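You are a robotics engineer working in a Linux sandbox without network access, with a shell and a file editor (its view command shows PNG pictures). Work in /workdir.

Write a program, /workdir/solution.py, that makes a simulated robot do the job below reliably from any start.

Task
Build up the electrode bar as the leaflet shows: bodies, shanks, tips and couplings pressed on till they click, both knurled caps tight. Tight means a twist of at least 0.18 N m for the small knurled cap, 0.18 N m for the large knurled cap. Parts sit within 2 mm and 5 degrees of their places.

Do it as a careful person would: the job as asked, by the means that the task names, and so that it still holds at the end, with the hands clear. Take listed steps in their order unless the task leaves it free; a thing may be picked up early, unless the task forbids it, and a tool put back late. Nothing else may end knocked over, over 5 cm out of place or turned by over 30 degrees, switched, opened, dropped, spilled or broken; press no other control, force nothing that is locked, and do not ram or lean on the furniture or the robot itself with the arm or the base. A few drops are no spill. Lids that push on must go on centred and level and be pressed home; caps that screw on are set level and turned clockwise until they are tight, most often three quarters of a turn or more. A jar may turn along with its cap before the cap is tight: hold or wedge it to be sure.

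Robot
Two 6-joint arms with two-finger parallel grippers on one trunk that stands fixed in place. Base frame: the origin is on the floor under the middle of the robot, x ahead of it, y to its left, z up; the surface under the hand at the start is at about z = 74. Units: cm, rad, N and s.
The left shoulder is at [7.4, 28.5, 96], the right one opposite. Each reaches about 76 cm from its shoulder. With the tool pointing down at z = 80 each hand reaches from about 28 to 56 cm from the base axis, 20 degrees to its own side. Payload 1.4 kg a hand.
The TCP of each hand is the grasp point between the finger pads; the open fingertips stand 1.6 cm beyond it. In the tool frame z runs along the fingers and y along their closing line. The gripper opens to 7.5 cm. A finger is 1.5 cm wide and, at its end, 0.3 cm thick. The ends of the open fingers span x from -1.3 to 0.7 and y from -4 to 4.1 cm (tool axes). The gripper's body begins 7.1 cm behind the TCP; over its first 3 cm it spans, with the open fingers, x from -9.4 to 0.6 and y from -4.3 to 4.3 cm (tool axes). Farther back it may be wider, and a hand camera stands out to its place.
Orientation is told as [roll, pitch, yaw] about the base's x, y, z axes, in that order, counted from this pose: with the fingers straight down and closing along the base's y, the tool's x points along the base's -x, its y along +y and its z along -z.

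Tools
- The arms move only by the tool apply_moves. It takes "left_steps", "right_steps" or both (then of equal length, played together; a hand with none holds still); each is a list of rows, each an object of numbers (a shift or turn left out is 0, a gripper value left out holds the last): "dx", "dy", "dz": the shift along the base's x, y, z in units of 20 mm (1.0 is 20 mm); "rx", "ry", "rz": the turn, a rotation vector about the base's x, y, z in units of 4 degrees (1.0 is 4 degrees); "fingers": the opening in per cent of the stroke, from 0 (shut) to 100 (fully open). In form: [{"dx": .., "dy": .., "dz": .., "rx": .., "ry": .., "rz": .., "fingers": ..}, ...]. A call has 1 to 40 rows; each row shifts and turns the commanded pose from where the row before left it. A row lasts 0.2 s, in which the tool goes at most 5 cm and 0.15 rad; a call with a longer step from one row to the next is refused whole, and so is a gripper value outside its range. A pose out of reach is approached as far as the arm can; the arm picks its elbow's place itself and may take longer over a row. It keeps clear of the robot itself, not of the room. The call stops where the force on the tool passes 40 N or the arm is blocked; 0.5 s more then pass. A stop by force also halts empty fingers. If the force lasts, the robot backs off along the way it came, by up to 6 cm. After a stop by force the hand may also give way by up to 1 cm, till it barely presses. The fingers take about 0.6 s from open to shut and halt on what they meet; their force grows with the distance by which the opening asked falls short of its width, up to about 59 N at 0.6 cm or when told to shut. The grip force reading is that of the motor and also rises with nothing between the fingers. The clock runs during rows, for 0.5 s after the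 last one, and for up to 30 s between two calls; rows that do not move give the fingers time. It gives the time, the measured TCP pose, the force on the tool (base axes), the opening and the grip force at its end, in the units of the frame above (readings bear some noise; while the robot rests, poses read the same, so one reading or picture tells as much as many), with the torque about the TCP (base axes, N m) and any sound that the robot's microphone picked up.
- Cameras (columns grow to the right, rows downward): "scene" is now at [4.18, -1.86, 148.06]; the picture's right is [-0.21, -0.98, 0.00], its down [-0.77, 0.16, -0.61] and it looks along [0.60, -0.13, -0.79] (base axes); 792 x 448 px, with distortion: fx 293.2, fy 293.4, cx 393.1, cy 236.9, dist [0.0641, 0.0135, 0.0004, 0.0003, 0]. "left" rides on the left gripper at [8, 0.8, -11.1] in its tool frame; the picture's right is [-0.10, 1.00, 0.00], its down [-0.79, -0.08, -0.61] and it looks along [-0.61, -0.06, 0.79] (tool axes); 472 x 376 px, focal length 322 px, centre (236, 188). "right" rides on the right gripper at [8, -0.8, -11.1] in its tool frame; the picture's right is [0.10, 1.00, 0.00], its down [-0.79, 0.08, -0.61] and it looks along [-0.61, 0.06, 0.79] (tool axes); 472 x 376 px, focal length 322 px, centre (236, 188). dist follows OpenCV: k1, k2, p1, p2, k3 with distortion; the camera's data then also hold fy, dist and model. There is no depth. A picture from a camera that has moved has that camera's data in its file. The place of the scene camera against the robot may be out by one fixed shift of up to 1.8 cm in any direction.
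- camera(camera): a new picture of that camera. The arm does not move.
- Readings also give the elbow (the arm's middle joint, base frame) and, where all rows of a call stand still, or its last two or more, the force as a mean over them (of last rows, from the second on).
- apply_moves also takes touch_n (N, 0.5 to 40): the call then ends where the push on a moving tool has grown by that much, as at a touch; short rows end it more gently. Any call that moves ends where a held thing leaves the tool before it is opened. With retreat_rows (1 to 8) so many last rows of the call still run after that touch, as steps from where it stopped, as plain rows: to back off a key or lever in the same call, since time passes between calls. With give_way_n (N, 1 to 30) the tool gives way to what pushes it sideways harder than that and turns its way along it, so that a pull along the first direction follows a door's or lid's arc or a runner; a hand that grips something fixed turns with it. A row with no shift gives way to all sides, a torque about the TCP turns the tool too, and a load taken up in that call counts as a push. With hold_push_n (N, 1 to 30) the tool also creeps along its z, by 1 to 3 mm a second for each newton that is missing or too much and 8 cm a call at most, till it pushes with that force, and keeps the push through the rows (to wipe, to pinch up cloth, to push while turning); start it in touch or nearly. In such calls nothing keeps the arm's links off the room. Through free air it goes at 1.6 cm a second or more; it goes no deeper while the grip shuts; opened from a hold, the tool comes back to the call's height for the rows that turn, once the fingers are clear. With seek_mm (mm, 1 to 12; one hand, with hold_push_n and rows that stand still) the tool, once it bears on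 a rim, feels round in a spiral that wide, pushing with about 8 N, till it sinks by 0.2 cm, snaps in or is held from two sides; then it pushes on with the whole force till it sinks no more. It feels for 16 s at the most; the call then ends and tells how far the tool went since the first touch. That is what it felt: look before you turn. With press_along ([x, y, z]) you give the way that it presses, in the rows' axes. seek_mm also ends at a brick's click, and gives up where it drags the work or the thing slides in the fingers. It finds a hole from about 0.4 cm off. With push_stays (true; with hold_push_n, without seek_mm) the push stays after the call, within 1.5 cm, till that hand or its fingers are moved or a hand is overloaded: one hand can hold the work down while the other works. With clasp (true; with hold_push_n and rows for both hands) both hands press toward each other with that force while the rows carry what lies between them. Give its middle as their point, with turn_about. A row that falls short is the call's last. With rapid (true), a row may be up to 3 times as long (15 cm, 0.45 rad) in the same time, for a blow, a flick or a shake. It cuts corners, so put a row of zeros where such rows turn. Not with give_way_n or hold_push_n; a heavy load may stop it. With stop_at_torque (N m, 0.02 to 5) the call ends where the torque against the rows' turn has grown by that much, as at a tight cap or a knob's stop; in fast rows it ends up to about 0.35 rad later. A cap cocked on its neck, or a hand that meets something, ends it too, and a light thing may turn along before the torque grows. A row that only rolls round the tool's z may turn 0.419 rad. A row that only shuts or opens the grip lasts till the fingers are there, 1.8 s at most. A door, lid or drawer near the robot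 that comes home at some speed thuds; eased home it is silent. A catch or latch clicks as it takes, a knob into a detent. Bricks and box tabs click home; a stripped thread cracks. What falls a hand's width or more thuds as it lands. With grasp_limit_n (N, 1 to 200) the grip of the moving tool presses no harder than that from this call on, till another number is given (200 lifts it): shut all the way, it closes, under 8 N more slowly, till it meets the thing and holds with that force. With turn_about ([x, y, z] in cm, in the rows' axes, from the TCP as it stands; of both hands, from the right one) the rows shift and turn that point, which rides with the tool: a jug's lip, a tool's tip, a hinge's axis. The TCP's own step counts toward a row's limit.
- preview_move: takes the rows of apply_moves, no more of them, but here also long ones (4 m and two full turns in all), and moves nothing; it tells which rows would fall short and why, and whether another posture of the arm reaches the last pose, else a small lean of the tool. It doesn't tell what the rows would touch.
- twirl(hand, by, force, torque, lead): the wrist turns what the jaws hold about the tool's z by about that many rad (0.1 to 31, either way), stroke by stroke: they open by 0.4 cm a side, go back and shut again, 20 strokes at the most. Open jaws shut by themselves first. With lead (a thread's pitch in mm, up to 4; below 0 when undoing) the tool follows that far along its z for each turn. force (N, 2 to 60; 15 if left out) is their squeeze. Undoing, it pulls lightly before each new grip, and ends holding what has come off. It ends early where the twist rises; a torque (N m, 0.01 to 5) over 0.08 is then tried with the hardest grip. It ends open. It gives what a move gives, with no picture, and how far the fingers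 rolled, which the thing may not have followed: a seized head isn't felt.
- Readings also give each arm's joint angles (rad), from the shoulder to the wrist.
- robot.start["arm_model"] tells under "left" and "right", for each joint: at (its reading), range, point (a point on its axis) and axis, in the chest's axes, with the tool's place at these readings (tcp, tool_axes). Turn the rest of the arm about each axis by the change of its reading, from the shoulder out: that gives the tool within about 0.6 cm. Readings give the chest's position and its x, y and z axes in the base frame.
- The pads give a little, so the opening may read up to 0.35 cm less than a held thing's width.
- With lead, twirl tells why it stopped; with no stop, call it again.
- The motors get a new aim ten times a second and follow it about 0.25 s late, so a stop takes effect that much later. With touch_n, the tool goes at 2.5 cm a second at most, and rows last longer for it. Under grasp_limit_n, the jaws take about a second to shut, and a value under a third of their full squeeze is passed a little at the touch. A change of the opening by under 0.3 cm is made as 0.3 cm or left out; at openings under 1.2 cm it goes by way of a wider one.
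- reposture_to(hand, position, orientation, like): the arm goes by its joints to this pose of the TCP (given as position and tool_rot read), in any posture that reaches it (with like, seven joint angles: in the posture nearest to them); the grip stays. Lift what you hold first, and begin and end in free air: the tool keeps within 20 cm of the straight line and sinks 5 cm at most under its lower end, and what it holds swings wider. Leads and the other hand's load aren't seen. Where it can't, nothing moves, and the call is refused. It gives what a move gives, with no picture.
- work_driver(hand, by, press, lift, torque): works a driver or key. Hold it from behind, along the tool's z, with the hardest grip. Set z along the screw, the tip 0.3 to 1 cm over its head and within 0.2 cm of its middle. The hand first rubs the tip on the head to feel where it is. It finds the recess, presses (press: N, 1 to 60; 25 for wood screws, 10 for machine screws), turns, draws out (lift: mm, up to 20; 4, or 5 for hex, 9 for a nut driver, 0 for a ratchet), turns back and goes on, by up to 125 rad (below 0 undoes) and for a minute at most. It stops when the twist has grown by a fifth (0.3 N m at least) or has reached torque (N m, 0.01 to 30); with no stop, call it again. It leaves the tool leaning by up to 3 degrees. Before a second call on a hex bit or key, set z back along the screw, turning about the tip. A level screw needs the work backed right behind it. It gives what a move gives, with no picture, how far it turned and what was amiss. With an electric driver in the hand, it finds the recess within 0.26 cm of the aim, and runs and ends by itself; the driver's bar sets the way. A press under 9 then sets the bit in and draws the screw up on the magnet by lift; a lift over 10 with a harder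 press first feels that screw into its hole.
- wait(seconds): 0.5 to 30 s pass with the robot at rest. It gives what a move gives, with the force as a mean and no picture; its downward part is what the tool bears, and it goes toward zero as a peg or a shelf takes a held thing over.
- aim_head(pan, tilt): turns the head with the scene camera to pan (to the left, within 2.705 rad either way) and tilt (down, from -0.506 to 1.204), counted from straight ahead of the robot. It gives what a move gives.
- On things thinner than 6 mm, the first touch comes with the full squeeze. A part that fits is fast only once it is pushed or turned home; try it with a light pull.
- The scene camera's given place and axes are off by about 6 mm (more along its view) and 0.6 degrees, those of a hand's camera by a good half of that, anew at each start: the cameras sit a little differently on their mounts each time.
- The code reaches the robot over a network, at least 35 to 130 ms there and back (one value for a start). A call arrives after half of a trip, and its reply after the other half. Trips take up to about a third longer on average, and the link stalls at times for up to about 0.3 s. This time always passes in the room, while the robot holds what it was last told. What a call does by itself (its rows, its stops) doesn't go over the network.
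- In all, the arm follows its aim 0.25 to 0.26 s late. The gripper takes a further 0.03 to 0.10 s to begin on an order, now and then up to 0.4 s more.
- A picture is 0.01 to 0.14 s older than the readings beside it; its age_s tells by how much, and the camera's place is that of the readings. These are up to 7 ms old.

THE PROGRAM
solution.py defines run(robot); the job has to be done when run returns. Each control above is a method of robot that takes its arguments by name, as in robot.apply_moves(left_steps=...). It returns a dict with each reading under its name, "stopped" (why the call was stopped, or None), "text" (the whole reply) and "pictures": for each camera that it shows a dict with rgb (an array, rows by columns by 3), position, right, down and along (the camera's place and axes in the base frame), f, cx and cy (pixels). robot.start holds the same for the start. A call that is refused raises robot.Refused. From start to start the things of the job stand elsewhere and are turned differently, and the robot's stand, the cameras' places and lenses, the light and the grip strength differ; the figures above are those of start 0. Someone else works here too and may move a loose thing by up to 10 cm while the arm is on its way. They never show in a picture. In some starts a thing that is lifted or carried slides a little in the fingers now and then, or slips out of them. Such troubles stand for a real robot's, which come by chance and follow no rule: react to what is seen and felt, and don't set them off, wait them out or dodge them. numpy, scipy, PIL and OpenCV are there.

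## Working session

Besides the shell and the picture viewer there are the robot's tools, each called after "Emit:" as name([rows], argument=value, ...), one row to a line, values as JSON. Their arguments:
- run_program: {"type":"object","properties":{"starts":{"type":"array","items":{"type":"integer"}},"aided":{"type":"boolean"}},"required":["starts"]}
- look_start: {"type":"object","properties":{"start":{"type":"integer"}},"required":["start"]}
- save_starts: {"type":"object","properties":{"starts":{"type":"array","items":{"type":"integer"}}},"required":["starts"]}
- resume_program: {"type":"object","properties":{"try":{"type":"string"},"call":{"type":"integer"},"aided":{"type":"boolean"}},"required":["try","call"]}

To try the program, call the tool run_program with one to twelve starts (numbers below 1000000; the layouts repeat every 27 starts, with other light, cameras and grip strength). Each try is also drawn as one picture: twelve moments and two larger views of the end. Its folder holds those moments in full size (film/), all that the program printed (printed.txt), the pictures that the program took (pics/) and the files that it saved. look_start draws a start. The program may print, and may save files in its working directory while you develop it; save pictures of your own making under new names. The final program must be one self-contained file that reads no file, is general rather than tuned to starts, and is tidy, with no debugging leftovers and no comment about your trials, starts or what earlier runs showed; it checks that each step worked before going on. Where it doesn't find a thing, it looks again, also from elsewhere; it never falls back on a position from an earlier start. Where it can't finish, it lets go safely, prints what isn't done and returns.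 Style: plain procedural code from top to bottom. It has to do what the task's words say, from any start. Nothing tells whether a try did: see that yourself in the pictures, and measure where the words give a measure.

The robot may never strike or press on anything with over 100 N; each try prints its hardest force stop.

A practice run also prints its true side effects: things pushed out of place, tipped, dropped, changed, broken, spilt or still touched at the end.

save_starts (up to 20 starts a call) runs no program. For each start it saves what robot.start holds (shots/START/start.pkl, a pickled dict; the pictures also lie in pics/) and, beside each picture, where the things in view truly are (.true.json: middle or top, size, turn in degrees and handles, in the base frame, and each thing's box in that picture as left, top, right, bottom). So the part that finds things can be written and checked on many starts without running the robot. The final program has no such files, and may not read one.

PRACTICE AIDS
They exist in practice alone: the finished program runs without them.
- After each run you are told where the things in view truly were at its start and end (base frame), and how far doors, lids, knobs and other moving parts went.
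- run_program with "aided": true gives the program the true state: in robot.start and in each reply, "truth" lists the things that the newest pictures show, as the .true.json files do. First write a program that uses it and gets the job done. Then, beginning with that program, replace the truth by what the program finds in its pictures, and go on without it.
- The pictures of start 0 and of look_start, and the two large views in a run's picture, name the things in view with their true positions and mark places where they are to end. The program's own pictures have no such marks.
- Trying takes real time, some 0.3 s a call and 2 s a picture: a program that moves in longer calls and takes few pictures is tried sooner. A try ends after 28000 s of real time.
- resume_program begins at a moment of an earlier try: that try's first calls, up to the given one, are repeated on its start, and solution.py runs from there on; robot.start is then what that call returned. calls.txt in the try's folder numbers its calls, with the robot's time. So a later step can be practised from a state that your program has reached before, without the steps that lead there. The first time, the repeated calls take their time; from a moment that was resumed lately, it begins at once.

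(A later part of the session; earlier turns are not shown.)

```bash
cd /workdir && cat src/p3*.py
```

```text
# ---------------------------------------------------------------------------------------------- things

def turned_shape(colour, *pieces):
    """A turned part. Each piece is a convex run of (height, radius) from the end that goes in first."""
    angles = np.arange(20) * np.pi / 10
    ring = np.stack([np.cos(angles), np.sin(angles), 0 * angles], -1) * 1.008
    radius = max(r for piece in pieces for _, r in piece)
    length = max(z for piece in pieces for z, _ in piece)
    lying = [(about(2, yaw) @ about(1, np.pi / 2), radius) for yaw in np.radians(np.arange(0, 360, 15))]
    return dict(colour=colour, radius=radius, length=length, middle=np.array([0, 0, length / 2]), extent=length,
                pieces=[np.vstack([ring * r + z * UP for z, r in piece]) for piece in pieces],
                drums=np.array([(piece[0][0], piece[-1][0], max(r for _, r in piece)) for piece in pieces]),
                rests=[(np.eye(3), length / 2)] + lying)


def block_shape(colour, size, tilt, yaws):
    half = np.array(size) / 2
    corners = box_corners(-half, half)
    height = -(corners @ about(1, tilt).T)[:, 2].min()
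    return dict(colour=colour, half=half, middle=np.zeros(3), extent=max(size), pieces=[corners],
                rests=[(about(2, yaw) @ about(1, tilt), height) for yaw in np.radians(yaws)])


def drum(low, high, radius):
    return [(low, radius - 0.05), (low + 0.05, radius), (high - 0.05, radius), (high, radius - 0.05)]


def body(r):
    return turned_shape('copper', drum(0, 1.6, 0.78), drum(1.6, 3.58, r), drum(3.58, 4.36, r - 0.35))


def pin(r):
    return turned_shape('dark', drum(0, 1.6, r), [(1.6, r + 0.35), (1.82, r + 0.35)], [(1.82, r), (3.5, r), (4.17, 0.35 * r)])


def cap(r):
    return turned_shape('copper', [(0, r), (2.55, r), (2.8, r - 0.2)])


def shank(length):
    return turned_shape('copper', drum(0, 1.6, 0.78), drum(1.6, length - 1.05, 1.07), drum(length - 1.05, length, 0.7))


def coupling(colour):
    return turned_shape(colour, drum(0, 1.4, 0.5), drum(1.4, 3.48, 0.98), drum(3.48, 4.74, 0.55))


TIP = turned_shape('copper', [(0, 0.97), (1.6, 0.97), (1.85, 0.9), (2.14, 0.57), (2.28, 0.2)])
SHAPES = {'leaflet': block_shape('white', (0.3, 42.4, 30), 0.52, np.arange(-30, 31, 3)),
          'white holder': block_shape('white', (11.2, 12, 2.6), 0, np.arange(0, 180, 6)),
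          'black holder': block_shape('dark', (10.4, 17, 2.8), 0, np.arange(0, 180, 6)),
          'small body': body(1.28), 'large body': body(1.67),
          'small bush': turned_shape('yellow', drum(0, 2.8, 0.68)), 'large bush': turned_shape('yellow', drum(0, 2.8, 0.88)),
          'small pin': pin(0.28), 'large pin': pin(0.47), 'small cap': cap(1.27), 'large cap': cap(1.67),
          'long tube': turned_shape('beige', drum(0, 7.8, 0.35)), 'short tube': turned_shape('beige', drum(0, 5.8, 0.35)),
          'long shank': shank(7.56), 'short shank': shank(5.56), 'first tip': TIP, 'second tip': TIP,
          'blue coupling': coupling('blue'), 'red coupling': coupling('red')}
FURNITURE = ('leaflet', 'white holder', 'black holder')
TUBE_HOLES = {'long tube': (-2.8, -6.0), 'short tube': (-2.8, 0.0)}
TUBE_FOOT, HOLDER_TOP = 0.6, 2.8

# The leaflet's order. For each part: its hole, the height of its foot on the bar, how far above
# that it meets what it goes into or over, and how it is fastened.
STEPS = {'small body': ('SMALL', 2.6, (1.6,), 'press'), 'large body': ('LARGE', 2.6, (1.6,), 'press'),
         'small bush': ('SMALL', 5.2, (1.8,), None), 'large bush': ('LARGE', 5.2, (1.8,), None),
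         'small pin': ('SMALL', 6.4, (1.6,), None), 'large pin': ('LARGE', 6.4, (1.6,), None),
         'small cap': ('SMALL', 6.7, (3.9,), 'screw'), 'large cap': ('LARGE', 6.7, (3.9,), 'screw'),
         'long tube': ('LONG', 1.6, (2.6, 1.0), None), 'short tube': ('SHORT', 1.6, (2.6, 1.0), None),
         'long shank': ('LONG', 2.6, (6.8, 1.6), 'press'), 'short shank': ('SHORT', 2.6, (4.8, 1.6), 'press'),
         'first tip': ('LONG', 9.15, (1.05,), 'press'), 'second tip': ('SHORT', 7.15, (1.05,), 'press'),
         'blue coupling': ('IN', 2.82, (1.38,), 'press'), 'red coupling': ('OUT', 2.82, (1.38,), 'press')}

THINGS = {}     # for each thing: its shape, its pose and its state ('lost', 'loose', 'held' or 'mounted')


def middle_of(thing):
    return thing['pos'] + thing['rot'] @ thing['middle']


def placed(thing, middle, rot, sunk=0.0):
    """A copy of the thing at another pose. So much of its lower end is sunk out of sight."""
    return dict(thing, pos=middle - rot @ thing['middle'], rot=rot, sunk=sunk)


def pieces_of(thing):
    floor = [-np.inf, -np.inf, thing['sunk'] or -np.inf]
    return [thing['pos'] + np.maximum(piece, floor) @ thing['rot'].T for piece in thing['pieces']]


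def weight_of(thing):
    low, high, radius = thing['drums'].T
    return np.pi * radius ** 2 @ (high - low) * (0.065 if thing['colour'] == 'copper' else 0.02)


def seat_of(name, bar=None):
    """A copy of the part at its place on the bar."""
    hole, height, entries, _ = STEPS[name]
    pos, rot = compose(bar or WORLD['bar'], np.array([0, HOLES[hole][0], height]), np.eye(3))
    sunk = entries[0] if name.endswith(('bush', 'pin')) else max(BAR_TOP - height, 0.0)
    return dict(THINGS[name], pos=pos, rot=rot, sunk=sunk, entries=entries)


def bar_pieces():
    pos, rot = WORLD['bar']
    return [pos + box_corners((*-half, 0), (*half, top)) @ rot.T for half, top in ((BAR_HALF, BAR_TOP), (PLATE_HALF, PLATE_TOP))]


def evidence(view, colour):
    """For each pixel, from -1 to 1: has it this colour? Colours are judged against the bench's."""
    if 'colours' not in view:
        log = np.log(view['image'] + 10)
        tones = np.stack([log[..., 0] - log[..., 1], log[..., 2] - log[..., 1], log[..., 1]], -1)
        grey = np.median(tones[arm_mask(view) > 0], axis=0)
        bench = (tones[..., 0] < grey[0] - 0.14) & (np.abs(tones[..., 1] - grey[1]) < 0.16) & (tones[..., 2] > 4.1)
        u, v, light = np.moveaxis(tones - (np.median(tones[bench], axis=0) if bench.sum() > 2000 else [-0.24, 0, 4.85]), -1, 0)
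        size, hue = np.hypot(u, v), np.degrees(np.arctan2(v, u))

        def tint(low, high, least):
            return np.minimum(np.minimum(hue - low, high - hue) / 5, (size - least) / 0.12)

        neutral = (0.2 - np.hypot(np.maximum(u - 0.25, 0), v)) / 0.08
        olive = np.minimum(tint(-66, -30, 0.18), (0.7 - size) / 0.1)
        brass = np.minimum(tint(-75, -25, 0.33), 0.4)
        white = np.minimum(neutral, np.minimum((u - 0.12) / 0.06, (light + 0.2) / 0.25))
        pale = np.where(np.minimum(neutral, u - 0.12) > 0, light, -1.0).astype(np.float32)
        narrow = pale - cv2.morphologyEx(pale, cv2.MORPH_OPEN, np.ones((29, 29), np.uint8))
        view['colours'] = dict(
            beige=np.minimum(np.minimum(neutral, (u - 0.12) / 0.06), np.minimum((narrow - 0.2) / 0.15, (light + 0.6) / 0.25)),
            copper=np.max([tint(-54, -14, 0.36), olive, np.minimum(white, np.minimum((light - 0.4) / 0.1, 0.4))], axis=0),
            yellow=tint(-90, -54, 0.36), red=np.maximum(tint(-18, 12, 0.6), brass), blue=np.maximum(tint(70, 140, 0.22), brass),
            dark=np.minimum(neutral, np.minimum((2.5 * u - light - 0.65) / 0.2, (-0.12 - light) / 0.12)), white=white,
            bench=np.minimum((0.14 - u) / 0.05, (0.14 - np.abs(v)) / 0.05))
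    return np.clip(view['colours'][colour], -1, 1).astype(np.float32)


def clutter(view, thing):
    """The pixels where the thing can't be told from what else is known, and those where it may be hidden."""
    alike, other = arm_mask(view), np.zeros(view['image'].shape[:2], np.uint8)
    bar, plate = bar_pieces()
    paint(alike if thing['colour'] == 'copper' else other, view, [bar])
    if thing['colour'] == 'dark':
        alike |= paint(np.zeros_like(other), view, [plate]) & ~other
    for known in THINGS.values():
        if known['name'] != thing['name'] and known['state'] != 'lost':
            same = known['colour'] in (thing['colour'], 'white' if thing['colour'] in ('dark', 'beige') else '') or known['name'] == 'leaflet'
            if same or 'tube' not in thing['name'] or known['name'] != 'black holder':
                paint(alike if same else other, view, pieces_of(known))
    return grown(alike, 2), grown(other, 1)


def outline(view, thing):
    """Points along the thing's outline in a picture, their pixels and their outward normals."""
    hulls = []
    for piece in pieces_of(thing):
        corners = piece[cv2.convexHull(project(view, piece).astype(np.float32), returnPoints=False).ravel()]
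        pixels = project(view, corners)
        sides = np.roll(pixels, -1, 0) - pixels
        hulls.append((corners, pixels, unit(sides[:, ::-1] * [1, -1]), np.r_[0, np.cumsum(np.linalg.norm(sides, axis=1))]))
    spacing = max(2.0, sum(hull[3][-1] for hull in hulls) / 200)
    found = []
    for corners, _, normals, run in hulls:
        where = np.interp(np.arange(spacing / 2, run[-1], spacing), run, np.arange(len(run)))
        side = where.astype(int)
        points = corners[side] + (where % 1)[:, None] * (np.roll(corners, -1, 0) - corners)[side]
        pixels = project(view, points)
        beyond = pixels + 1.2 * normals[side]
        free = np.all([((beyond[:, None] - hull[1]) * hull[2]).sum(2).max(1) > 0 for hull in hulls], axis=0)
        found.append((points[free], pixels[free], normals[side][free]))
    return [np.concatenate(column) for column in zip(*found)]


def refine(thing, view, prior, reaches=(0.6, 0.4, 0.25, 0.15, 0.15), mask=None):
    """Moves a copy of the thing till its outline fits. It gets the share of edges that agree, and that was in view."""
    thing, start = dict(thing, fit=0.0, seen=0.0), thing
    if not in_picture(view, middle_of(thing), thing['extent'] / 2):
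        return thing
    image = 20 * evidence(view, thing['colour'])[..., None]
    mask = np.bitwise_or(*clutter(view, thing)) if mask is None else mask
    grain = max(0.08, thing['extent'] / 60)
    for reach in reaches:
        middle = middle_of(thing)
        points, pixels, normals = outline(view, thing)
        seen = unmasked(mask, pixels)
        if seen.sum() < 8:
            return dict(start, fit=0.0, seen=0.0)
        scale = max(1.0, grain * view['f'] / np.linalg.norm(middle - view['pos']))
        shifts, strengths = find_edges(image, pixels[seen], normals[seen], round(scale * reach / 0.08), -np.ones((seen.sum(), 1)))
        slopes = edge_slopes(view, points[seen], normals[seen], middle)
        step, information, fit = robust_step(slopes / scale, shifts / scale, strengths, reach / 0.08, prior, change_of(start, thing))
        thing = dict(changed(thing, step), fit=fit, seen=seen.mean(), information=information)
    return thing


def sharpen(thing, view, prior, start, mask):
    """Fits a thing that is nearly right to the picture's plain edges, which are finer than those of its colour."""
    for reach in (4, 3, 2, 2):
        points, pixels, normals = outline(view, thing)
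        seen = unmasked(mask, pixels)
        if seen.sum() < 8:
            return dict(thing, fit=0.0, seen=0.0)
        shifts, strengths = find_edges(view['image'], pixels[seen], normals[seen], reach, np.zeros((seen.sum(), 3)))
        slopes = edge_slopes(view, points[seen], normals[seen], middle_of(thing))
        step, _, fit = robust_step(slopes, shifts, strengths, reach, prior, change_of(start, thing))
        thing = dict(changed(thing, step), fit=fit, seen=seen.mean())
    return thing


def change_of(thing, moved):
    return np.r_[middle_of(moved) - middle_of(thing), turn_vector(moved['rot'] @ thing['rot'].T)]


def changed(thing, step):
    return placed(thing, middle_of(thing) + step[:3], turn(step[3:]) @ thing['rot'], thing['sunk'])


def in_picture(view, point, radius=0.0):
    depth = (point - view['pos']) @ view['rot'][:, 2]
    return depth > 5 and (np.abs(project(view, point) - view['centre']) < view['centre'] + radius * view['f'] / depth).all()


def resting_prior(thing, height):
    """How freely a thing at rest may differ from its guessed pose, given how well its height is known."""
    tilt = 0.005 if thing['rot'][2, 2] > 0.8 and not thing['sunk'] else height / 4
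    return spread(2, 2, height, tilt, tilt, 0.3)


def weighed(view, thing):
    """The evidence for the thing, without what else is known."""
    alike, other = clutter(view, thing)
    image = evidence(view, thing['colour'])
    return np.where(other > 0, np.maximum(image, 0), image) * (alike == 0)


def seeds(view, image, thing, height):
    """The places on the bench where patches of the picture could be the thing."""
    patches = cv2.morphologyEx((image > 0.45).astype(np.uint8), cv2.MORPH_CLOSE, np.ones((3, 3), np.uint8))
    count, labels, stats, _ = cv2.connectedComponentsWithStats(patches)
    depth = cv2.blur(patches.astype(np.float32), (2 * int(thing['extent']) + 3,) * 2)
    for label in np.flatnonzero(stats[:, 4] > 12)[1:]:
        rows, columns = np.nonzero(labels == label)
        weights = depth[rows, columns] ** 4
        place = at_height(view, np.array([columns @ weights, rows @ weights]) / weights.sum(), height)
        area = stats[label, 4] * (np.linalg.norm(place - view['pos']) / view['f']) ** 2
        if 0.03 < area / thing['extent'] ** 2 < 8 and 20 < place[0] < 95 and -80 < place[1] < 60:
            yield place


def best_rest(thing, seed, views, images):
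    """The thing in that resting pose near a seed in which it covers most evidence. That area is its merit."""
    cell = max(0.2, thing['extent'] / 30)
    shift, half = 14, int(0.65 * thing['extent'] / cell) + 6
    grid = np.stack(np.meshgrid(*[np.arange(-half - shift, half + shift + 1) * cell] * 2, [0.0]), -1)[:, :, 0] + seed
    maps = []
    for view, image in zip(views, images):
        if in_picture(view, seed):
            pixels = project(view, grid)
            maps.append((view, sample(image, pixels) * unmasked(np.zeros(image.shape), pixels)))
    maps = sorted(maps, key=lambda pair: -np.abs(pair[1][half:-half, half:-half]).sum())[:3]
    best = dict(thing, merit=0.0)
    for rot, height in thing['rests'] if maps else ():
        guess, score = placed(thing, np.r_[seed[:2], TABLE + height], rot), 0
        for view, flat in maps:
            stencil, down = np.zeros((8 * half + 4,) * 2, np.uint8), view['pos'][2] - seed[2]
            for piece in pieces_of(guess):
                cast = view['pos'] + (piece - view['pos']) * down / np.maximum(view['pos'][2] - piece[:, 2:], 1) - seed
                cv2.fillConvexPoly(stencil, cv2.convexHull(np.rint(32 * (cast[:, :2] / cell + half) + 12).astype(np.int32)), 255, shift=3)
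            stencil = cv2.resize(stencil, None, fx=0.25, fy=0.25, interpolation=cv2.INTER_AREA).astype(np.float32) / 255
            cover = cv2.matchTemplate(flat, stencil, cv2.TM_CCORR)
            score = score + (0.9 * cv2.dilate(cover, np.ones((3, 3))) + 0.1 * cover) * cell ** 2 * down / np.linalg.norm(view['pos'] - seed) / len(maps)
        score *= 1 if (rot[2, 2] > 0.8) != thing['name'].endswith(('body', 'shank', 'coupling')) else 0.7
        row, column = np.unravel_index(np.argmax(score), score.shape)
        if score[row, column] > best['merit']:
            best = dict(guess, merit=score[row, column], pos=guess['pos'] + cell * np.array([column - shift, row - shift, 0]))
    return dict(best, fit=None)


def fuse(thing, views, height):
    """Fits a thing at rest in each picture, and weighs the results."""
    matrix, vector, fits = resting_prior(thing, height), np.zeros(6), [(0.0, 1e-3)]
    for view in views:
        found = refine(thing, view, resting_prior(thing, min(height, 0.15)))
        fits.append((found['fit'], found['seen']))
        if found['fit'] > 0.45 and found['seen'] > 0.3:
            ray = np.r_[middle_of(found) - view['pos'], 0, 0, 0]
            noise = np.diag([(0.006 * np.linalg.norm(ray)) ** 2] * 3 + [0.01 ** 2] * 3) + np.outer(ray, ray) * 0.06 ** 2
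            weight = np.linalg.inv(np.linalg.inv(found['information'] + spread(9, 9, 9, 2, 2, 2)) + noise)
            matrix, vector = matrix + weight, vector + weight @ change_of(thing, found)
    fit, seen = np.transpose(fits)
    return dict(changed(thing, np.linalg.solve(matrix, vector)), fit=fit @ seen ** 2 / (seen @ seen), seen=seen.max())


def settle(thing, views):
    """Refines a thing that was just found. It may lie on the bar's plate, and either way round."""
    bar_pos, bar_rot = WORLD['bar']
    ends = (thing['pos'] + np.outer(np.linspace(0, 2, 5), thing['rot'] @ thing['middle']) - bar_pos) @ bar_rot
    height = 0.5 if 'drums' in thing and (np.abs(ends[:, :2]) < PLATE_HALF + 0.8).all(1).any() else 0.05
    found = dict(fuse(thing, views, height), lead=1.0)
    if len(thing['pieces']) > 1 and abs(thing['rot'][2, 2]) < 0.5:
        back = fuse(placed(found, middle_of(found), found['rot'] @ about(0, np.pi)), views, height)
        found = dict(back if back['fit'] > found['fit'] else found, lead=abs(back['fit'] - found['fit']))
    return found


def in_holder(tube):
    """The tube in its hole of the black holder, which may stand either way round."""
    holder = THINGS['black holder']
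    for way in (1, -1) if holder['state'] != 'lost' else ():
        foot = np.r_[holder['pos'][:2] + way * holder['rot'][:2, :2] @ TUBE_HOLES[tube['name']], TABLE + TUBE_FOOT]
        yield dict(tube, pos=foot, rot=np.eye(3), sunk=HOLDER_TOP - TUBE_FOOT, merit=50.0, fit=None)


def search(names, views):
    """Looks for lost things in these pictures, the plainest first."""
    for colour in dict.fromkeys(THINGS[name]['colour'] for name in names):
        guesses = {}
        while lost := [THINGS[name] for name in names if THINGS[name]['state'] == 'lost' and THINGS[name]['colour'] == colour]:
            images = [weighed(view, lost[0]) for view in views]
            height = TABLE + lost[0]['rests'][-1][1]
            for guess in [guess for thing in lost if thing['name'] in TUBE_HOLES for guess in in_holder(thing)]:
                guesses.setdefault((guess['name'], *guess['pos']), guess)
            for place in [place for view, image in zip(views, images) for place in seeds(view, image, lost[0], height)]:
                for thing in lost:
                    if all(np.linalg.norm(place - key[1:]) > 1.8 for key in guesses if key[0] == thing['name']):
                        guesses[(thing['name'], *place)] = best_rest(thing, place, views, images)
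            while guesses:
                key = max(guesses, key=lambda key: guesses[key]['merit'])
                found = guesses[key]
                if found['merit'] <= 0.2 or found['fit'] is not None:
                    break
                found = settle(found, views)
                guesses[key] = dict(found, merit=found['merit'] * found['fit'] ** 2 * (found['fit'] > 0.5 and found['seen'] > 0.4))
            if not guesses or found['merit'] <= 0.2:
                break
            THINGS[found['name']].update(found, state='loose', examined=False)
            guesses = {key: guess for key, guess in guesses.items() if key[0] != found['name']
                       and np.linalg.norm(middle_of(guess) - middle_of(found)) > (guess['extent'] + found['extent']) / 2 + 1}
```

```bash
cd /workdir && cat src/p4*.py src/p5*.py
```

```text
# ---------------------------------------------------------------------------------------------- room to move

MAP_CORNER, MAP_CELL, MAP_SIZE = np.array([10.0, -85.0]), 0.2, (450, 800)
MAP_RINGS = np.array([0, 0.2, 0.4, 0.6, 1.0, 1.4, 2.0])


def surface(piece, spacing):
    """Points spread over a convex piece."""
    shares = np.array([(i, j, 12 - i - j) for i in range(13) for j in range(13 - i)]) / 12
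    points = np.vstack([piece, (shares @ piece[ConvexHull(piece).simplices]).reshape(-1, 3)])
    kept = []
    while len(points):
        kept.append(points[0])
        points = points[np.linalg.norm(points - points[0], axis=1) > 0.8 * spacing]
    return np.array(kept)


def hand_point_table():
    """Points on the shut hand: x, y, z, the side to which they open, and the room that they need."""
    rows = []
    for i, piece in enumerate(hand_pieces(0, True)):
        spacing, margin = ((0.55, 0.12), (1.2, 0.4), (2.0, 0.7))[min(i // 2, 2)]
        rows += [(*point, (1 - 2 * (i % 2)) * (i < 6), margin) for point in surface(piece, spacing)]
    return np.array(rows)


HAND_POINTS = hand_point_table()


def hand_points(gap):
    return HAND_POINTS[:, :3] + np.outer(HAND_POINTS[:, 3], [0, gap / 2, 0]), HAND_POINTS[:, 4]


def carried(pos, rot, points):
    """Points given in a frame, for one pose of it or an array of poses."""
    return pos[..., None, :] + points @ np.swapaxes(rot, -1, -2)


def map_bench(without=()):
    """Maps the height of all that stands on the bench, and the highest within some distances."""
    heights = np.zeros(MAP_SIZE, np.float32)
    standing = [thing for thing in THINGS.values() if thing['state'] not in ('lost', 'held') and thing['name'] not in without]
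    for piece in bar_pieces() + [piece for thing in standing for piece in pieces_of(dict(thing, sunk=0.0))]:
        cells = (piece[:, :2] - MAP_CORNER) / MAP_CELL
        low, high = np.clip([np.floor(cells.min(0)), np.ceil(cells.max(0)) + 1], 0, MAP_SIZE).astype(int)
        places = np.stack(np.meshgrid(*map(np.arange, low, high), indexing='ij'), -1) * MAP_CELL + MAP_CORNER
        sides, faces = ConvexHull(piece[:, :2]).equations, ConvexHull(piece).equations
        faces = faces[faces[:, 2] > 0.05]
        inside = (places @ sides[:, :2].T + sides[:, 2] < 0.05).all(-1)
        top = ((places @ faces[:, :2].T + faces[:, 3]) / -faces[:, 2]).min(-1)
        window = heights[low[0]:high[0], low[1]:high[1]]
        window[:] = np.maximum(window, top * inside)
    WORLD['heights'] = np.stack([grown(heights, round(ring / MAP_CELL)) for ring in MAP_RINGS], -1)


def heights_at(points):
    index = np.clip(np.rint((points[..., :2] - MAP_CORNER) / MAP_CELL).astype(int), 0, np.array(MAP_SIZE) - 1)
    return index[..., 0], index[..., 1]


def room_of(points, margins):
    """For each set of points, how much more room it has than it needs: to the things, and to the bench."""
    rows, columns = heights_at(points)
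    near = points[..., 2] < WORLD['heights'][rows, columns, -1] + 2
    above = np.maximum(points[near][:, 2:] - WORLD['heights'][rows[near], columns[near]], 0)
    distance = np.full(near.shape, 2.0)
    distance[near] = np.hypot(above, np.r_[0, MAP_RINGS[1:] + MAP_RINGS[:-1]] / 2).min(1)
    return (distance - margins).min(-1), (points[..., 2] - TABLE - margins).min(-1)


def hand_room(pos, rot, gap, load=None):
    points, margins = hand_points(gap)
    if load is not None:
        extra = carried(*load['grasp'], np.vstack(load['pieces'])[::3])
        points, margins = np.vstack([points, extra]), np.r_[margins, np.full(len(extra), 0.3)]
    return room_of(carried(pos, rot, points), margins)


def room_between_hands(pos, rot, gap, other_gap):
    """The spare room of a hand at poses given in the other hand's tool frame."""
    points, margins = hand_points(gap)
    points = carried(pos, rot, points).astype(np.float32)
    planes = [np.unique(ConvexHull(piece).equations.round(4), axis=0).astype(np.float32) for piece in hand_pieces(other_gap, True)]
    return (np.min([(points @ faces[:, :3].T + faces[:, 3]).max(-1) for faces in planes], axis=0) - margins).min(-1)


def room_between_arms(hand, q, other_q):
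    """The spare room between the arms' links."""
    links = []
    for name, angles in ((hand, q), (OTHER[hand], other_q)):
        _, rot, joints, _ = true_chain(name, angles)
        ends = np.vstack([joints[1:5], joints[4] + 6 * rot[:, 2]])
        links.append(np.vstack([np.linspace(a, b, 5) for a, b in zip(ends, ends[1:])]))
    return np.linalg.norm(links[0][:, None] - links[1], axis=2).min() - 13


def relative(frame, pos, rot):
    """Poses as seen from a frame."""
    return (pos - frame[0]) @ frame[1], frame[1].T @ rot


def compose(frame, pos, rot):
    return frame[0] + (frame[1] @ pos[..., None])[..., 0], frame[1] @ rot


def inverted(pos, rot):
    return -pos @ rot, rot.T


def backed(pos, rot, distance):
    """Tool poses drawn back along the fingers."""
    return pos - distance * rot[..., 2], rot


def room_on_the_way(hand, stations, gap):
    """The spare room at the poses that the hand passes as its joints move evenly from station to station."""
    other = ARM[OTHER[hand]]
    angles = [readings_for(hand, *station) for station in stations]
    angles = np.vstack([np.linspace(a, b, int(np.abs(b - a).max() / 0.04) + 2) for a, b in zip(angles, angles[1:])])
    pos, rot = (np.array(column) for column in zip(*(true_chain(hand, q)[:2] for q in angles)))
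    room = np.minimum(*hand_room(pos, rot, gap, THINGS.get(ARM[hand]['held'])))
    if np.linalg.norm(pos - pose(OTHER[hand])[0], axis=1).min() < 50:
        room = np.minimum(room, room_between_hands(*relative(pose(OTHER[hand]), pos, rot), gap, other['gap']))
    return np.minimum(room, [room_between_arms(hand, q, other['q']) for q in angles])


def parking(hand):
    return np.array([20, 48 * SIDE[hand], 100.0]), tool_rotation(0.5 * SIDE[hand])


def lifted(hand, station):
    """Stations above or behind a station that the arm reaches, the nearest first."""
    pos, rot = station
    inward = unit(np.array([6, 30 * SIDE[hand], pos[2]]) - pos)
    options = [pos + shift for shift in (6 * UP, -6 * rot[:, 2], 6 * UP + 5 * inward, 12 * UP + 4 * inward, 10 * UP + 12 * inward)]
    return [[]] + [[(option, rot)] for option in options if ease(hand, option, rot) > -0.2]


def travel(hand, pos, rot, gap=None):
    """Takes the hand to a pose by a way that is clear."""
    start, goal = pose(hand), (pos, rot)
    wide = max(ARM[hand]['gap'], gap or 0)
    home = [(np.array([30, 22 * SIDE[hand], 96.0]), tool_rotation(-0.3 * SIDE[hand]))]
    ways = [first + between + last for between in ([], home) for first in lifted(hand, start) for last in lifted(hand, goal)]
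    best = (-np.inf, [])
    for way in sorted(ways, key=lambda way: len(way) + 3 * any(station is home[0] for station in way)):
        room = room_on_the_way(hand, [start, *way, goal], wide)
        needed = np.minimum(1.0, np.minimum(room[0] + 0.15 * np.arange(len(room)), room[-1] + 0.15 * np.arange(len(room))[::-1]))
        best = max(best, ((room - needed).min(), way), key=lambda option: option[0])
        if best[0] > -0.1:
            break
    if best[0] < -0.8:
        raise Trouble(f'the {hand} hand has no clear way')
    angles = [ARM[hand]['q']] + [readings_for(hand, *station) for station in (*best[1], goal)]
    ARM[hand]['trim'] = np.zeros(6)
    must(play(hand, [step for a, b in zip(angles, angles[1:]) for step in jointwise(hand, a, b)] + [command_for(hand, angles[-1])], gap))


def park(hand):
    if np.linalg.norm(pose(hand)[0] - parking(hand)[0]) > 4:
        travel(hand, *parking(hand))


def viewpoint(hand, points, distance, earlier=(), gap=0.0):
    """The tool pose from which the hand's camera shows these points best, and from another side than before."""
    yaw, lean, roll, ray = (a.ravel() for a in np.meshgrid(np.arange(-160, 161, 16), np.arange(-24, 49, 12), (-15, 0, 15), (0.25, 0.45)))
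    rot = tool_rotation(*np.radians([yaw, lean, roll]))
    rays = (rot @ np.stack([-np.sin(ray), 0 * ray, np.cos(ray)], -1)[..., None])[..., 0]
    mount, target = ARM[hand]['mount'], points.mean(0)
    rot, rays, far = np.tile(rot, (3, 1, 1)), np.tile(rays, (3, 1)), np.repeat([1, 1.25, 1.6], len(rot))
    eyes = target - distance * far[:, None] * rays
    pos = eyes - rot @ mount[0]
    reached = (ease(hand, pos, rot) > 0.2) & (pos[:, 0] > 20)
    pos, rot, rays, far, eyes = (a[reached] for a in (pos, rot, rays, far, eyes))
    camera = dict(WORLD['lens'][hand], pos=mount[0], rot=mount[1])
    mask = grown(paint(np.zeros(camera['size'], np.uint8), camera, hand_pieces(gap, False)), 10)
    shown = unmasked(mask, project(camera, (points - pos[:, None]) @ rot))
    for step in (1.5, 3, 5):
        between = points + step * unit(eyes[:, None] - points)
        shown &= between[..., 2] > WORLD['heights'][(*heights_at(between), 0)]
    cost = 5 * (1 - shown.mean(1)) + 2 * (far - 1) + 3 * np.maximum(0.8 + rays[:, 2], 0)
    cost += 0.15 * np.linalg.norm(readings_for(hand, pos, rot) - ARM[hand]['q'], axis=1)
    for view in earlier:
        cost += 1.2 * np.exp(-(np.linalg.norm(rays - unit(target - view['pos']), axis=1) / 0.4) ** 2)
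        cost += 0.5 * np.exp(-(np.linalg.norm(rot[:, :, 1] - view['tools'][view['name']][1][:, 1], axis=1) / 0.7) ** 2) if view['name'] == hand else 0
    for i in np.argsort(cost)[:200]:
        if min(hand_room(pos[i], rot[i], max(gap, 3), THINGS.get(ARM[hand]['held']))) > 1.0 and pos[i][2] > TABLE + 7:
            return pos[i], rot[i]
    raise Trouble(f'the {hand} hand finds no place to look from')


# ---------------------------------------------------------------------------------------------- planning

BACK_OFF = 3.5
REGRIP_COST = 2.0
SLANTS = np.radians([0, 10, 20, 30, 40, 48, 55, 68, 90, 112, 125, -12, -25, -40, -48, -55, -68, -90, -112, -125])
ALL_ROUND = np.radians(np.arange(0, 360, 10))
PAD = np.array([[0.5, 0, 1.6], [-0.65, 0, 1.6], [-3.1, 0, -1.2], [0.6, 0, -1.2]])


def grip_drum(thing):
    """The stretch of a part that the fingers take: its low end, its high end and its radius."""
    return thing['drums'][-1] - [0, 0.4, 0] if 'pin' in thing['name'] else max(thing['drums'], key=lambda drum: drum[2])


def grasps_of(thing):
    """The ways to hold a part: its pose in the tool frame, the slant of its axis there, and a cost."""
    low, high, radius = grip_drum(thing)
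    axis_points = np.arange(low + 0.025, high, 0.05)
    grasps = []
    for slant in SLANTS:
        rot = about(1, slant + np.pi)
        across = rot[:, 0] * np.sign(rot[2, 0])
        overhang = ((PAD[:2] - [-0.15, 0, 1.6]) @ across).max()
        steep = abs(slant) > 0.8
        for beyond in np.unique(np.minimum((0.85, 0.6, 0.35), thing['radius'] - 0.15)) if steep else (0.7,):
            options = []
            for level in np.arange(high + 0.2, low - 0.1, -max(0.25, (high - low) / 12)):
                pos = np.array([-0.15, 0, 1.6 - ((beyond - overhang) / across[2] if steep else 0.62)]) - level * rot[:, 2]
                x, _, z = (pos + axis_points[:, None] * rot[:, 2]).T
                touching = axis_points[(z < 1.6) & (x < 0.5) & (x > -0.6 - 0.9 * (1.55 - z))]
                clear = 'pin' not in thing['name'] or ((PAD - pos) @ rot[:, 2]).min() > low + 0.1
                if len(touching) >= (12 if radius > 0.5 else 6) and touching.max() - level < 2.6 and clear:
                    cost = 2.5 * max(0, 1.35 - 0.05 * len(touching))
                    cost += steep * (0.2 * abs(touching.mean() - thing['length'] / 2) + 2 * max(0.7 - beyond, 0))
                    options.append(dict(pose=(pos, rot), slant=slant, level=level, cost=cost))
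            if options:
                best = int(np.argmin([option['cost'] + 0.01 * abs(option['level'] - high + 1.2) for option in options]))
                grasps += [options[i] for i in sorted({0, best // 3, 2 * best // 3, best, (best + len(options)) // 2})]
    return grasps


def holds(hand, thing, places, grasps, lift, turns=ALL_ROUND, dip=0.0):
    """For each place of a part, each grasp and each turn round its axis: the cost, the tool's pose and the opening.

    The hand must be able to lift the part by so much, and its shut fingers must have room to dip by so much.
    """
    frames = np.array([axis_frame(rot[:, 2]) for _, rot in places])[:, None, None] @ about(2, turns)
    shift, spin = (np.array(column)[:, None] for column in zip(*(inverted(*grasp['pose']) for grasp in grasps)))
    pos, rot = compose((np.array([pos for pos, _ in places])[:, None, None], frames), shift, spin)
    cost, gaps = np.full(pos.shape[:3], np.inf), np.zeros(pos.shape[:3])
    index = np.nonzero((rot[..., 2, 2] < -0.5) & (np.abs(rot[..., 2, 1]) < 0.4))
    spare_reach = np.minimum(ease(hand, pos[index], rot[index]), ease(hand, pos[index] + lift * UP, rot[index]) + 0.1)
    index, spare_reach = tuple(i[spare_reach > 0] for i in index), spare_reach[spare_reach > 0]
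    p, r = pos[index], rot[index]
    base = 2 * np.maximum(1 - spare_reach, 0) ** 2 + 2 * (1 + r[:, 2, 2]) + 6 * r[:, 2, 1] ** 2
    todo = np.ones(len(p), bool)
    for spare, extra in ((1.3, 0), (0.7, 0.8)):
        gap = max(2 * grip_drum(thing)[2] + spare, 1.3)
        things, bench = np.full((2, len(p)), -1.0)
        things[todo], bench[todo] = hand_room(p[todo], r[todo], gap)
        clear = (things > 0) & (bench > 0)
        things[clear] = np.minimum(things[clear], hand_room(*backed(p[clear], r[clear], 0.5 * BACK_OFF), gap)[0])
        if dip:
            things[clear] = np.minimum(things[clear], hand_room(p[clear] - dip * UP, r[clear], gap - spare)[0] + 0.15)
        total = base + extra + 5 * np.maximum(0.6 - things, 0) ** 2 + 3 * np.maximum(0.25 - bench, 0)
        better = (things > 0) & (bench > 0) & (total < cost[index])
        chosen = tuple(i[better] for i in index)
        cost[chosen], gaps[chosen] = total[better], gap
        todo = (bench > 0) & (things > -0.4) & (things < 0.3)
    return dict(hand=hand, grasps=grasps, cost=cost + np.array([[grasp['cost']] for grasp in grasps]), pos=pos, rot=rot, gap=gaps)


def hold_in(table, place, grasp, turn_index=None):
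    """One hold out of a table, at its best turn unless one is given."""
    at = place, grasp, table['cost'][place, grasp].argmin() if turn_index is None else turn_index
    return dict(hand=table['hand'], grasp=table['grasps'][grasp], cost=table['cost'][at], gap=table['gap'][at],
                tool=(table['pos'][at], table['rot'][at]))


def free_places(thing):
    """The part at poses in which it could rest on the bench with room round it, and a cost for each."""
    grid = np.stack(np.meshgrid(np.arange(27, 68, 3.0), np.arange(-57, 57, 3.0)), -1).reshape(-1, 2)
    inside = -(grid @ WORLD['floor'][:, :2].T + WORLD['floor'][:, 2]).max(1)
    taken = cv2.distanceTransform((WORLD['heights'][..., 0] == 0).astype(np.uint8), cv2.DIST_L2, 3) * MAP_CELL
    room = taken[heights_at(grid)] - thing['length'] / 2
    costs = 0.2 * np.maximum(5 - inside, 0) + 0.25 * np.maximum(4 - room, 0) + 0.008 * np.linalg.norm(grid - middle_of(thing)[:2], axis=1)
    spots = [i for i in np.argsort(costs) if inside[i] > 0 and room[i] > 1.5][:90]
    stands = thing['rot'][2, 2] > 0.8 and 'tube' not in thing['name']
    rests = thing['rests'][:1] if stands else thing['rests'][1::2]
    places = [placed(thing, np.r_[grid[i], TABLE + height], rot) for i in spots for rot, height in rests]
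    return places, np.repeat(costs[spots], len(rests)), ALL_ROUND[::2] if stands else np.radians([90, -90])


def lever(pos, rot):
    """How far the wrist's first joint is to the side of a tool that pushes down."""
    return np.linalg.norm((rot @ (WRIST_TO_TCP + [0, 0, WRIST]))[..., :2], axis=-1)


def pressing_hold(thing):
    """The hold in which a part on the bar is best pushed down."""
    map_bench([thing['name']])
    grasps, options = [grasp for grasp in grasps_of(thing) if abs(grasp['slant']) < 0.9], []
    for hand in ARM:
        table = holds(hand, thing, [(thing['pos'], thing['rot'])], grasps, 0, dip=0.6)
        table['cost'] += 0.25 * lever(table['pos'], table['rot'])
        options.append(hold_in(table, 0, table['cost'][0].min(1).argmin()))
    return min(options, key=lambda hold: hold['cost'])


def turning_hold(thing):
    """The hold from which a cap is best turned clockwise, and the angle of the stroke."""
    map_bench([thing['name']])
    grasps, options = [grasp for grasp in grasps_of(thing) if abs(grasp['slant']) < 0.6], []
    for hand in ARM:
        table = holds(hand, thing, [(thing['pos'], thing['rot'])], grasps, 0, dip=0.6)
        for steps in (3, 6, 9, 12):
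            worst = np.max([np.roll(table['cost'][0], i, 1) for i in range(steps + 1)], axis=0)
            worst += np.array([[2 * abs(grasp['slant']) + 12 / steps] for grasp in grasps])
            hold = hold_in(table, 0, *np.unravel_index(worst.argmin(), worst.shape))
            options.append((dict(hold, cost=worst.min()), ALL_ROUND[steps]))
    return min(options, key=lambda option: option[0]['cost'])


def plan(thing, seat, holder):
    """The next leg of the cheapest way to get a part to its seat: the hold that takes it, the one that leaves it, and where."""
    map_bench([thing['name']])
    grasps = grasps_of(thing)
    if holder:
        grasps.append(dict(pose=thing['grasp'], slant=np.inf, level=0.0, cost=0.0))
    picks = [holds(hand, thing, [(thing['pos'], thing['rot'])], grasps, thing['sunk'] + 2) for hand in ARM]
    finals = [holds(hand, thing, [(seat['pos'], seat['rot'])], grasps, seat['entries'][0] + 1.5, dip=0.4) for hand in ARM]
    pick_cost, final_cost = (np.array([table['cost'][0].min(1) for table in tables]) for tables in (picks, finals))
    if holder:
        pick_cost[:] = np.inf
        pick_cost[list(ARM).index(holder), -1] = 0
    h, g = np.unravel_index(np.argmin(pick_cost + final_cost), pick_cost.shape)
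    best = dict(cost=pick_cost[h, g] + final_cost[h, g], pick=hold_in(picks[h], 0, g), drop=hold_in(finals[h], 0, g), place=None)
    if best['cost'] < pick_cost.min() + final_cost.min() + REGRIP_COST + 1 or np.isinf(pick_cost.min()):
        return best
    places, place_cost, turns = free_places(thing)
    if not places:
        return best
    resting = np.min([holds(hand, thing, [(place['pos'], place['rot']) for place in places[::7]], grasps, 2, turns)['cost'].min((0, 2))
                      for hand in ARM], axis=0)
    slants = np.array([grasp['slant'] for grasp in grasps])
    scores = [np.where(slants == slant, cost + resting, np.inf) for cost in (*pick_cost, *final_cost) for slant in set(slants)]
    useful = sorted({int(score.argmin()) for score in scores if np.isfinite(score.min())})
    if not useful:
        return best
    tables = [holds(hand, thing, [(place['pos'], place['rot']) for place in places], [grasps[g] for g in useful], 2, turns) for hand in ARM]
    rest_cost = np.array([table['cost'].min(2) for table in tables])
    to_go = (rest_cost + final_cost[:, None, useful]).min((0, 2))
    for _ in range(3):
        leaving = rest_cost + (to_go + place_cost)[:, None] + REGRIP_COST
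        to_go = np.minimum(to_go, (rest_cost + leaving.min(1, keepdims=True)).min((0, 2)))
    total = leaving + pick_cost[:, None, useful]
    h, p, g = np.unravel_index(np.argmin(total), total.shape)
    if total[h, p, g] < best['cost']:
        best = dict(cost=total[h, p, g], pick=hold_in(picks[h], 0, useful[g]), drop=hold_in(tables[h], p, g), place=places[p])
    return best
```

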